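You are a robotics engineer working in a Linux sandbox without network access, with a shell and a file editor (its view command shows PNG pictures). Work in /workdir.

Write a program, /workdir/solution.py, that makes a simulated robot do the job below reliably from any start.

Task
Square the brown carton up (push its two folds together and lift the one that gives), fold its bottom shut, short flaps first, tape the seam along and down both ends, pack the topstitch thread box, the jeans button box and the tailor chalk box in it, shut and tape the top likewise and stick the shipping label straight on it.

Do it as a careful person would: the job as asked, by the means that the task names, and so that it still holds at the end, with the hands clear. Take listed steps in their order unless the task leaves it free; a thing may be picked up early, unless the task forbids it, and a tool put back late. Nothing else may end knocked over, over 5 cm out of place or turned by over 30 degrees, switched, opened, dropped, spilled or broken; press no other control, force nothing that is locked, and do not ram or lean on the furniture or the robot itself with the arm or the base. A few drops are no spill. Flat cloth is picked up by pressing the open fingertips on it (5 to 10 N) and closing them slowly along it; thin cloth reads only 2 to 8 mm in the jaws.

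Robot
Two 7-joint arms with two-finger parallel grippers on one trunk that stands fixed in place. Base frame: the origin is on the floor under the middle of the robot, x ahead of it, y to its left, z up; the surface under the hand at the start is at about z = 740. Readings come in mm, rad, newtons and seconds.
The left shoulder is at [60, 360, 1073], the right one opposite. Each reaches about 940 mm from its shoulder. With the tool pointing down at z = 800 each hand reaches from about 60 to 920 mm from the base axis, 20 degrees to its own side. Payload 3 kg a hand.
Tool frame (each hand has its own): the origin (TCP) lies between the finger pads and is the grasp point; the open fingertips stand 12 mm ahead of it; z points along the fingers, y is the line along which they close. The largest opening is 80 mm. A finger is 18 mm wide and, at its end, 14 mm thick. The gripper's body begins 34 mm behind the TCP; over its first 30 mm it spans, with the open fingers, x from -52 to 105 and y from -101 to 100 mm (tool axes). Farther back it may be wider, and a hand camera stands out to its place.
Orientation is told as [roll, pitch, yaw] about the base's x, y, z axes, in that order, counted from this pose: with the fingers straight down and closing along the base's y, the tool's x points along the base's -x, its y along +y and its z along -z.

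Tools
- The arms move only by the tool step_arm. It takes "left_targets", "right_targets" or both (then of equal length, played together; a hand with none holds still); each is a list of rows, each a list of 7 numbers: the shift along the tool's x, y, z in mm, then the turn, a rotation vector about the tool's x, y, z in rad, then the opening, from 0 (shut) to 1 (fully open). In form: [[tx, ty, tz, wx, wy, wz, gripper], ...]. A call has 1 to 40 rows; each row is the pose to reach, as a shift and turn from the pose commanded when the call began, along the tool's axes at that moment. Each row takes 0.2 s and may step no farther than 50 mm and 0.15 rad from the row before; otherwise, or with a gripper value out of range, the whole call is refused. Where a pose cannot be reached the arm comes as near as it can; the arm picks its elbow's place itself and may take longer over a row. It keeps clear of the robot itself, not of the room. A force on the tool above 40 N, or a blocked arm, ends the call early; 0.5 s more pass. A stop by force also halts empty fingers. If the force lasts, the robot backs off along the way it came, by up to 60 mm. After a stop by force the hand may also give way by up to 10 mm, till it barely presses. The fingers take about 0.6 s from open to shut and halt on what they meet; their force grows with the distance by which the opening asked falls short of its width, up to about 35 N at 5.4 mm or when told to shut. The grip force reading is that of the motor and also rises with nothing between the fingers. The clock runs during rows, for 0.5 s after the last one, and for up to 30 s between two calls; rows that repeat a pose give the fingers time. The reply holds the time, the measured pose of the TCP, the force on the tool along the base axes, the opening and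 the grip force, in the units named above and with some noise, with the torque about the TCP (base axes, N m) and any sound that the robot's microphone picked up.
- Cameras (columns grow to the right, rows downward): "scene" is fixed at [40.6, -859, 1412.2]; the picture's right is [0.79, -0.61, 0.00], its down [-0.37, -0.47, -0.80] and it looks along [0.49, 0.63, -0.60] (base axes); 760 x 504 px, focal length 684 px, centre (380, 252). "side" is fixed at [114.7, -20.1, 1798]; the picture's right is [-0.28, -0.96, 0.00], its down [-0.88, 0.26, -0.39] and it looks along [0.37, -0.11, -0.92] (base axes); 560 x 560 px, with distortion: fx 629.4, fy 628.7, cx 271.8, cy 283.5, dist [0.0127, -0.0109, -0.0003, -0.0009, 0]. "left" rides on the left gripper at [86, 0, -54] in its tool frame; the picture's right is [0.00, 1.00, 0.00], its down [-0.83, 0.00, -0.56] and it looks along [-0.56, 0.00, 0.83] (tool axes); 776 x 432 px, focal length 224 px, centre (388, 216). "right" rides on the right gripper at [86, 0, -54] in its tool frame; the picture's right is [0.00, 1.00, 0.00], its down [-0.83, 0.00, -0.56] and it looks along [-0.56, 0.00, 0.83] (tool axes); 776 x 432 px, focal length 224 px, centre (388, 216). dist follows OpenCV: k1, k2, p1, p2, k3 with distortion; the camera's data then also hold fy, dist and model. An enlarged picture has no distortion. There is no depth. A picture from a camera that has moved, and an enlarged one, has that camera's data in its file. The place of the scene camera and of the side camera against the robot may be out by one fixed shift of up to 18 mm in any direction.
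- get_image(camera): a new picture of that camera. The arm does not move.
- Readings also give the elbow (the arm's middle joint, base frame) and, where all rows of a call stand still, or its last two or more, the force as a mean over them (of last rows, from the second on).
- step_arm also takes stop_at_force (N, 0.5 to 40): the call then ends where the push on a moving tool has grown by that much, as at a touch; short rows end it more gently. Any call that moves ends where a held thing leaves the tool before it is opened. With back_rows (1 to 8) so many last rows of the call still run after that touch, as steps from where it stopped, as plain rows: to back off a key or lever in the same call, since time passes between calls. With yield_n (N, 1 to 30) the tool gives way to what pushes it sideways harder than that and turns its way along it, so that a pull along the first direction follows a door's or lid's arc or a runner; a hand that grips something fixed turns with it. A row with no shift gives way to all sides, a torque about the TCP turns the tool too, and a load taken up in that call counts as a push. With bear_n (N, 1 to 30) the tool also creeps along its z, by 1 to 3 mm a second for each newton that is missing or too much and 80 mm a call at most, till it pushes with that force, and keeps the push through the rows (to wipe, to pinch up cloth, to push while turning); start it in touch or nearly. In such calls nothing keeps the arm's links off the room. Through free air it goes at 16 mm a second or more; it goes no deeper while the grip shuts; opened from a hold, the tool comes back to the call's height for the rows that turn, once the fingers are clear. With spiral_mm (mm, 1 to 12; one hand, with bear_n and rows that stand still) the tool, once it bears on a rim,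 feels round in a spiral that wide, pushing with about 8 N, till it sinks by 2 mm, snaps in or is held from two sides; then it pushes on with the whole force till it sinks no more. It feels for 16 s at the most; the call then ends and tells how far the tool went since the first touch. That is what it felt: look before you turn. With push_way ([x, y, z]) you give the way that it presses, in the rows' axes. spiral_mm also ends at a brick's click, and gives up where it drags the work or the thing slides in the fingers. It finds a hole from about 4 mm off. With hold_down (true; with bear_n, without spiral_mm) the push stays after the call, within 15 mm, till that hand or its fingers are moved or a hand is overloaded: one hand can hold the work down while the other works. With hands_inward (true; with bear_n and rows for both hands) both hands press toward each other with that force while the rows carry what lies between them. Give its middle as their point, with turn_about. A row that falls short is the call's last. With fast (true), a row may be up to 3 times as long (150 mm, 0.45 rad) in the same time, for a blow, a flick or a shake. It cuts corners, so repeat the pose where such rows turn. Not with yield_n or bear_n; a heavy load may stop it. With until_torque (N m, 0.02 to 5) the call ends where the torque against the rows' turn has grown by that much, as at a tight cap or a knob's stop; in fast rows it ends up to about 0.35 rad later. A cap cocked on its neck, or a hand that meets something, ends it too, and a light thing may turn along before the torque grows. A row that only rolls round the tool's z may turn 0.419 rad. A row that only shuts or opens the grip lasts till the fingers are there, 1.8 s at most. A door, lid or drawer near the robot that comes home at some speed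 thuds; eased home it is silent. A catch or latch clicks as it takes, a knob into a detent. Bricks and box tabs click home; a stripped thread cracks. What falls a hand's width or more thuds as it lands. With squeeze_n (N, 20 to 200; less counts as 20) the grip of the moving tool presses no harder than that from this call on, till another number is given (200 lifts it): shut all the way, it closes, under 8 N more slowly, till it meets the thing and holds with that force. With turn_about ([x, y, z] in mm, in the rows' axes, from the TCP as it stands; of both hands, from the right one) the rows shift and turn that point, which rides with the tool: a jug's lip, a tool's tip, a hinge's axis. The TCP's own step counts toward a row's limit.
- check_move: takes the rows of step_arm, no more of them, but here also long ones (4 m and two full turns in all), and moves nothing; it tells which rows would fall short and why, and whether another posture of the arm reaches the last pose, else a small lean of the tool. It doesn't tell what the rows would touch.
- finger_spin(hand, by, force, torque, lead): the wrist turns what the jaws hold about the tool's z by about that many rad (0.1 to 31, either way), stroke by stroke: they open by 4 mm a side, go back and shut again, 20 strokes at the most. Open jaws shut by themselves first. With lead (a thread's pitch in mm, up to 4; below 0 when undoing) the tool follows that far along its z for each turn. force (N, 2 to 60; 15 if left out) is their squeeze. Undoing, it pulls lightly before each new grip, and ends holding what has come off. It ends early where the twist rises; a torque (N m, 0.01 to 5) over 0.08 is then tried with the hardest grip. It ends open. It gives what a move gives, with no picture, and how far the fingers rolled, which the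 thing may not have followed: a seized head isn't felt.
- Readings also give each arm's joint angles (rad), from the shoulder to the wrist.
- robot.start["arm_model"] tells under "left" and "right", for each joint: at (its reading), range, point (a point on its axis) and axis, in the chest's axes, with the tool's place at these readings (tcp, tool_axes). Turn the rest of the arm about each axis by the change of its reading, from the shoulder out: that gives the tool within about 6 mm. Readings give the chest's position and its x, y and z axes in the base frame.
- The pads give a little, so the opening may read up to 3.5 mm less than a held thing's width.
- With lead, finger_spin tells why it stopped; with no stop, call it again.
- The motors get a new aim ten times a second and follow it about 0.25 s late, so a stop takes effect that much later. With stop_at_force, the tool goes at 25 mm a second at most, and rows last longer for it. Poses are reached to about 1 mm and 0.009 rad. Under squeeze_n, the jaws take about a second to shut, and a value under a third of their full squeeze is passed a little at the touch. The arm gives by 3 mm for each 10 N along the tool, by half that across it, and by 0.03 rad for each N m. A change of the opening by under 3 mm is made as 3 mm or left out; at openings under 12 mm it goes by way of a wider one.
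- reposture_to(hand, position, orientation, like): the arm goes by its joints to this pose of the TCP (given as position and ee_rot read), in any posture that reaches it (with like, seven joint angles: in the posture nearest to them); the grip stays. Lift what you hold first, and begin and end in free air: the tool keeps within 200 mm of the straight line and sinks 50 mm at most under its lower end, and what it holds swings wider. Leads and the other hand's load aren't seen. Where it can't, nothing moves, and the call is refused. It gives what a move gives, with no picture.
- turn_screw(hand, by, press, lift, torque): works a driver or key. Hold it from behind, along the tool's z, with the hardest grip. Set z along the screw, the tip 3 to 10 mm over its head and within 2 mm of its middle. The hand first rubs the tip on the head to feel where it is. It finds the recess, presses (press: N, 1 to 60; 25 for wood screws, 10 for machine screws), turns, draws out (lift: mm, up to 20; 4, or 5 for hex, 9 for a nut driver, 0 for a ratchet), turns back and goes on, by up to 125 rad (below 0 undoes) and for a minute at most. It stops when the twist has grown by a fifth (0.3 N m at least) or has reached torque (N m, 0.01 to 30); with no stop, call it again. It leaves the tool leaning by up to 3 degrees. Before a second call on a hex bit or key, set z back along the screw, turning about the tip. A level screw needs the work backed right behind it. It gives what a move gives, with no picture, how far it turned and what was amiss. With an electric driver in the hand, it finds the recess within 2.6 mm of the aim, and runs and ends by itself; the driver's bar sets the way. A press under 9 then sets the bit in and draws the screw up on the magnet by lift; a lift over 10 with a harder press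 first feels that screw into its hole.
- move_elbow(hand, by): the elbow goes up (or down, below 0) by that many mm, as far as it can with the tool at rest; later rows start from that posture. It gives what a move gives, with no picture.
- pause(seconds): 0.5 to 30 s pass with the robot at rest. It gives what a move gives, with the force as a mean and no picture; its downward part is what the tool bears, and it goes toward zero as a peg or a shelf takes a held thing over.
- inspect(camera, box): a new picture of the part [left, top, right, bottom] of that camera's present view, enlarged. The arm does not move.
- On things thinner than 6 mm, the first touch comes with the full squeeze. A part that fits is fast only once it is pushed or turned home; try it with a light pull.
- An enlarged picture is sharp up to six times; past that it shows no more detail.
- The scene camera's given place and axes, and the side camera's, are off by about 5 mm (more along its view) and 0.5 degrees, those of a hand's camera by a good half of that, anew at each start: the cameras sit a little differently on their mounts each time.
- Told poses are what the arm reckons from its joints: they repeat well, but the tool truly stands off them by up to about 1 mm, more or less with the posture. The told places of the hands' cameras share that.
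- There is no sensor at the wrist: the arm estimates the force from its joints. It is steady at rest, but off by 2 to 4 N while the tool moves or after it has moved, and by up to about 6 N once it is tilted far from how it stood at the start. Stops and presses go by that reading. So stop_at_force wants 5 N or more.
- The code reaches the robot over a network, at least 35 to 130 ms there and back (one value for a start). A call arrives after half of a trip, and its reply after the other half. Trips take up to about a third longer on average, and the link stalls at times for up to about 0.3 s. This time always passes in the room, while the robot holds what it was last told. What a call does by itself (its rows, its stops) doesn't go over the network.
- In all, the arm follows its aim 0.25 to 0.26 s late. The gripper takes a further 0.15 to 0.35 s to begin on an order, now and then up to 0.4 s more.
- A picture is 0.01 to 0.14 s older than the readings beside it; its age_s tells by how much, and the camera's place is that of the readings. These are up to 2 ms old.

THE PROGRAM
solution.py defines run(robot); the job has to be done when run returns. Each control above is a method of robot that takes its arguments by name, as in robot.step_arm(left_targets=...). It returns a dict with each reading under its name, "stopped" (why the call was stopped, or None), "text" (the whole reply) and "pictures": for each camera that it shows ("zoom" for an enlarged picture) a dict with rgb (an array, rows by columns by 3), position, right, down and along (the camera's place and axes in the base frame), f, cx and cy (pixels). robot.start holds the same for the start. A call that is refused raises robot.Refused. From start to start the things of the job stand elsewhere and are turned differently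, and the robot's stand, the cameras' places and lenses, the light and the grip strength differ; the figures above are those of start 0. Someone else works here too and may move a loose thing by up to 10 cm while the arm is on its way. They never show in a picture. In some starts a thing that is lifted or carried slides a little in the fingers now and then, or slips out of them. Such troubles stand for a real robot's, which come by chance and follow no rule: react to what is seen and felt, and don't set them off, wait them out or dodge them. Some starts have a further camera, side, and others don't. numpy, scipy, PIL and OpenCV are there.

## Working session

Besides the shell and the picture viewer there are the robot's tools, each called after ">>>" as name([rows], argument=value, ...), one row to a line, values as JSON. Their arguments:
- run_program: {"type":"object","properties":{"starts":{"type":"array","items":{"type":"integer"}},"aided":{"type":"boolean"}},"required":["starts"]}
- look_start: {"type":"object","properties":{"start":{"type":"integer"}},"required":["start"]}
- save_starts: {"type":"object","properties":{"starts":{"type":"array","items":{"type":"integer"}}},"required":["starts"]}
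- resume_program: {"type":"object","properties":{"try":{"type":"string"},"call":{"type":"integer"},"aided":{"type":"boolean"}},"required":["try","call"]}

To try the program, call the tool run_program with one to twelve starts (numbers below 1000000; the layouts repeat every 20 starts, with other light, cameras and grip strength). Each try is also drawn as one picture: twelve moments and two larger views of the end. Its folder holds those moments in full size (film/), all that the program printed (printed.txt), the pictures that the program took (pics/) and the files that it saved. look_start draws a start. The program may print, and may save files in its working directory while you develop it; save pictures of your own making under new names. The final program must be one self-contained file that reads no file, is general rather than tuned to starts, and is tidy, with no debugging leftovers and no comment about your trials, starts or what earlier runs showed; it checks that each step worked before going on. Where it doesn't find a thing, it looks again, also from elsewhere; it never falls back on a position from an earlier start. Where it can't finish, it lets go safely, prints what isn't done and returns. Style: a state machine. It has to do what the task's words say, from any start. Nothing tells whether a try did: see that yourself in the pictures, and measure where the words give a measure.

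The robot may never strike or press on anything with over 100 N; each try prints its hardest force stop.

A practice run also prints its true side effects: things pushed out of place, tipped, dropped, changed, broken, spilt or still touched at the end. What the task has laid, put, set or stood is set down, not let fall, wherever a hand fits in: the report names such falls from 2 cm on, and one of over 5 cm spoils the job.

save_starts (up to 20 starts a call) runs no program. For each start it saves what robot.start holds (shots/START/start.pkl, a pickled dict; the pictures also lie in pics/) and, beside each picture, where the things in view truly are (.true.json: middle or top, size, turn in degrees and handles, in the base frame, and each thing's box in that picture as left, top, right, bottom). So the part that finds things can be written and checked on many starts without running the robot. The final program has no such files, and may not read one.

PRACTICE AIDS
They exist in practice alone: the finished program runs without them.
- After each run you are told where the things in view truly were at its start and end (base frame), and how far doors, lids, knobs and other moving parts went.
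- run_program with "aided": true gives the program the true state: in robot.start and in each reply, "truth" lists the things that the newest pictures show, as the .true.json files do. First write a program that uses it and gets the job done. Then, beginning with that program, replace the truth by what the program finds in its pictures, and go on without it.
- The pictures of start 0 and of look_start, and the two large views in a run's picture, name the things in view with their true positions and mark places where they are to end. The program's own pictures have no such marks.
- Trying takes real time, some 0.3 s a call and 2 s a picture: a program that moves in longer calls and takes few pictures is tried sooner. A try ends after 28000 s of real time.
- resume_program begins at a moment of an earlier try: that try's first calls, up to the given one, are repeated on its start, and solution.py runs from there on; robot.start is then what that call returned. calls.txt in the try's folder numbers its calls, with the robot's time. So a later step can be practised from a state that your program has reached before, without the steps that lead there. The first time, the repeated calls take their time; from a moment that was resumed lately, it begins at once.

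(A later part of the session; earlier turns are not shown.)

View /workdir/v/p107a.png

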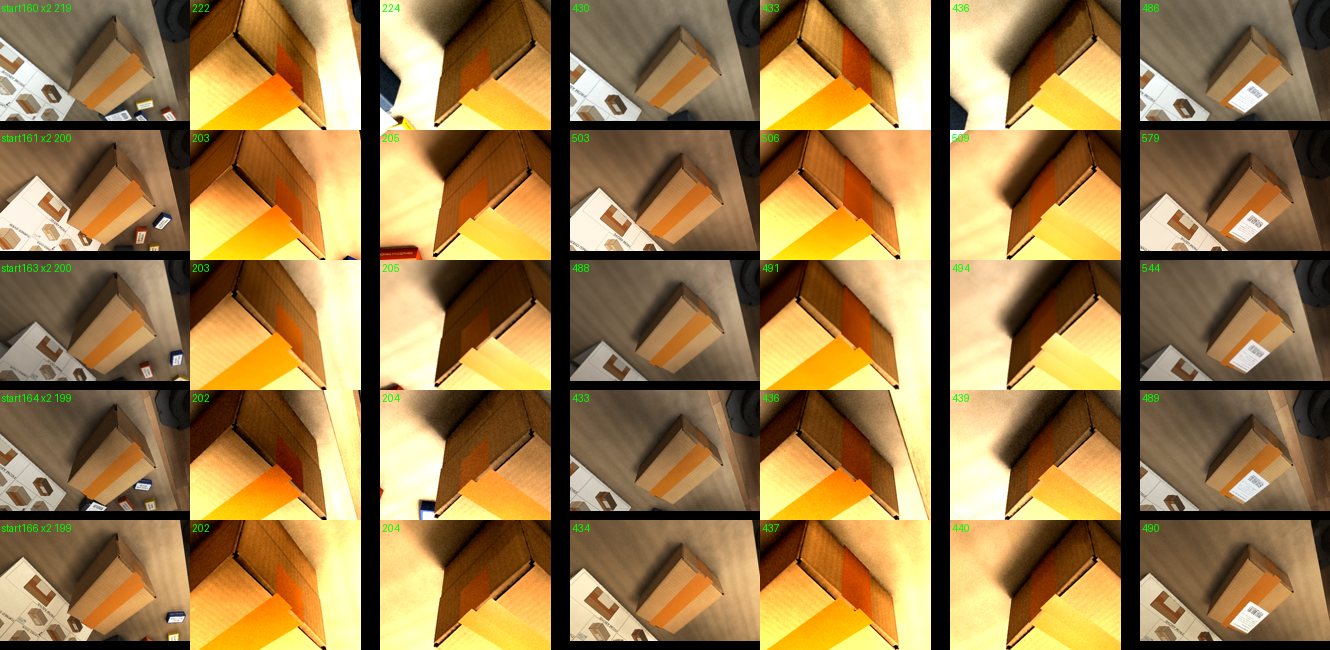

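View /workdir/v/p107b.png

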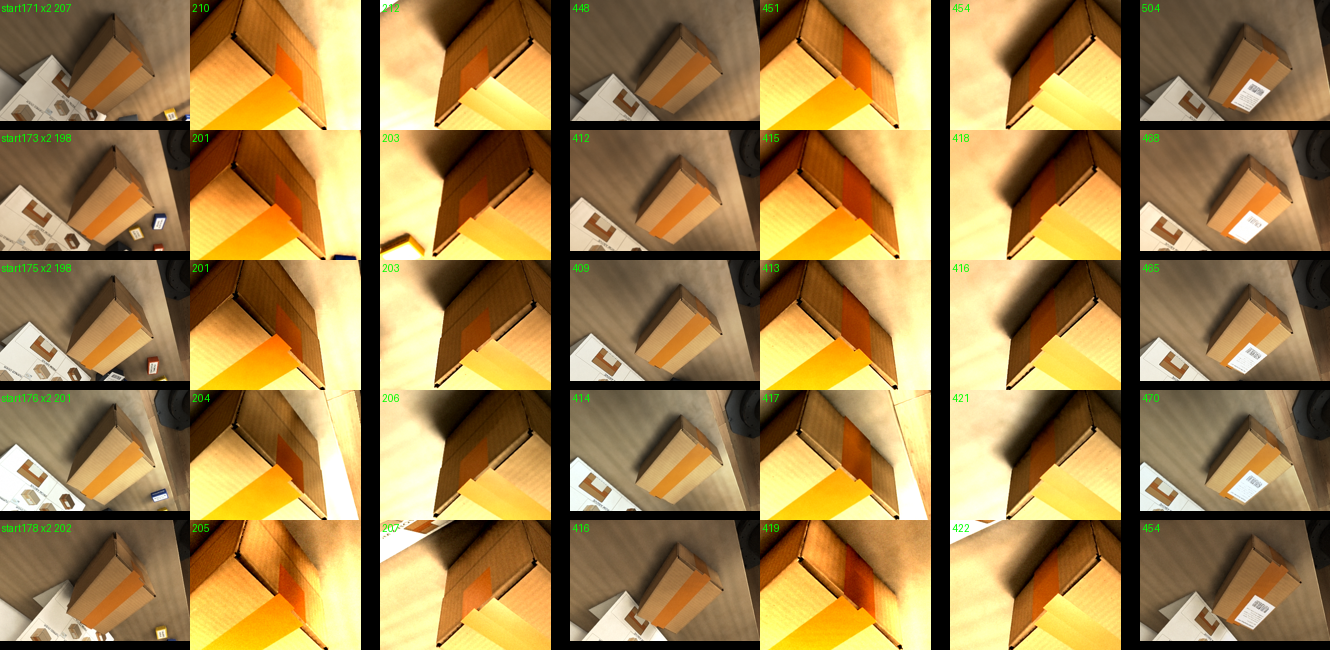

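```bash
cd /workdir && for d in runs/107_start*; do echo "$d: $(tr '\n' '|' < $d/printed.txt)"; done; grep -n -i "stop" runs/107_start161/calls.txt | grep -v stop_at_force | head -5 | cut -c1-300; cmp solution.py final_107.py && echo same; python3 dev/lint.py; grep -n -i -E "open\(|truth|pickle|imwrite|\.save\(|debug|trial|start [0-9]" solution.py | head; grep -n "^import\|^from" solution.py; sed -n 1,30p solution.py; tail -60 solution.py
```

```text
runs/107_start160: The job is done.|
runs/107_start161: pack: the fingers missed the topstitch thread box|tape: what the hand held slipped out|label: the arm was stopped|The job is done.|
runs/107_start163: pack: the fingers came down on something|tape: what the hand held slipped out|The job is done.|
runs/107_start164: pack: the fingers missed the topstitch thread box|The job is done.|
runs/107_start166: pack: the fingers missed the jeans button box|The job is done.|
runs/107_start171: pack: what the hand held slipped out|The job is done.|
runs/107_start173: The job is done.|
runs/107_start175: The job is done.|
runs/107_start176: The job is done.|
runs/107_start178: The job is done.|
same
381:            for index, trials in enumerate(ranges, len(values) - len(ranges)):
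382:                options = np.repeat([values], len(trials) + 1, 0)
383:                options[1:, index] = trials
5:from collections import namedtuple
6:from itertools import product
8:import cv2
9:import numpy as np
10:from scipy.optimize import least_squares
11:from scipy.spatial.transform import Rotation
"""Sets up, packs, tapes and labels a carton with two arms.

Lengths are in mm and angles in degrees. Heights called h are counted from the table top.
"""
from collections import namedtuple
from itertools import product

import cv2
import numpy as np
from scipy.optimize import least_squares
from scipy.spatial.transform import Rotation

X, Y, Z = np.eye(3)
HANDS = ("left", "right")
SIDE = {"left": 1, "right": -1}

TABLE_Z, TABLE_DEPTH, TABLE_WIDTH = 740.0, 700.0, 1200.0
LENGTH, WIDTH, FLAP = 223.0, 154.0, 76.0    # the carton, between the middles of its walls
LONG_HINGE, SHORT_HINGE = 51.0, 47.0        # from half the height of the walls
LABEL_SIZE, FEEDER_HEIGHT, TAPE_WIDTH = (114.0, 76.0), 75.0, 48.0

Stance = namedtuple("Stance", "middle top")     # heights of the middle of the walls and of the shut upper end
BOTTOM_UP, UPRIGHT = Stance(126.0, 179.0), Stance(51.0, 104.0)
RIGHT_WAY_UP, STANDING, OVERTURNED = -1, 0, 1   # how the tape gun rests; also the side on which its handle lies

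# Colours are told as log(red / green), log(green / blue). A box's tint is that of its rim, less that of pale things.
PALE = (0.12, 0.17)
Good = namedtuple("Good", "size tint")
GOODS = {"topstitch thread box": Good((100.0, 50.0, 34.0), (0.43, 0.26)),
         "jeans button box": Good((75.0, 48.0, 30.0), (-0.08, -0.22)),
            return "label"
        self.stand_aside("right")
        place = self.close_look("label", "left",
                                lambda place: look_pose(place.world((0, 0, FEEDER_HEIGHT)), place.yaw, 56, 240)).place
        R = label_hold(42)
        under = Pose(vec(12 - LABEL_SIZE[0] / 2, 0, FEEDER_HEIGHT) - 12 * R[:, 2], R, 26)
        self.arms.travel("left", at(place, shifted(under, vec(-50, 0, 120))), LABEL_POSTURE)
        self.arms.move(placed(only("left", shifted(under, -40 * X)), place), speed=100)
        self.arms.move(placed(only("left", under), place), speed=40)
        ways = only("left", shifted(under, 8 * Z), shifted(under, vec(4, 0, 14))._replace(opening=14),
                    shifted(under, vec(6, 0, 19))._replace(opening=0))
        self.arms.move(placed(ways, place), speed=15, squeeze_n=200)
        self.arms.grip("left", 0)
        self.arms.by("left", place.axes @ vec(5, 0, 41), speed=20)
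        self.arms.by("left", 110 * Z, speed=50)
        found = find_label(self.cameras.view("left"), *around(place, 120))
        if found and found.score > 0.8 and found.place.near(place, 15, 10):
            raise Setback("the label stayed on its feeder")
        self.arms.move(placed(only("left", LABEL_LAYING[0]), carton.place), speed=100, spin=17)
        self.arms.move(placed(only("left", *LABEL_LAYING[1:]), carton.place), speed=25)
        self.arms.grip("left", 16)
        self.arms.move(placed(only("left", *LABEL_RETREAT), carton.place), speed=18)
        self.arms.by("left", carton.place.axes @ vec(20, 50, 80))
        return "label"

    def see_label(self):
        """The carton, and the place of the label on it or None."""
        carton = self.see_carton()
        found = best_of(find_stuck_label(view, carton.place) for view in self.views)
        return carton, found and found.place

    def press_label(self):
        _, label = self.remembered(self.see_label)
        if not label:
            return "label"
        self.stand_aside("right")
        spots = [Pose(vec(x, 0, UPRIGHT.top + 12), down(0), 36) for x in (0, 40, -40)]
        self.arms.move(placed(only("left", shifted(spots[0], 80 * Z)), label))
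        for spot in spots:
            self.arms.move(placed(only("left", shifted(spot, 8 * Z)), label), speed=100)
            self.arms.move(placed(only("left", shifted(spot, -8 * Z)), label), speed=15, stop_at_force=8)
            self.arms.by("left", 12 * Z)
        carton, label = self.see_label()
        if not label:
            return "label"
        self.done["stick the label on straight"] = abs(label.yaw - carton.place.yaw) < 5
        return "return_gun"

    def return_gun(self):
        self.stand_aside("left")
        found = self.remembered(self.see_gun)
        if found.place.near(self.gun_home, 15, 8) and found.extras == RIGHT_WAY_UP:
            self.done["put the tape gun back"] = True
            return "done"
        self.move_gun(self.gun_home)
        return "return_gun"


def run(robot):
    Job(robot).run()
```

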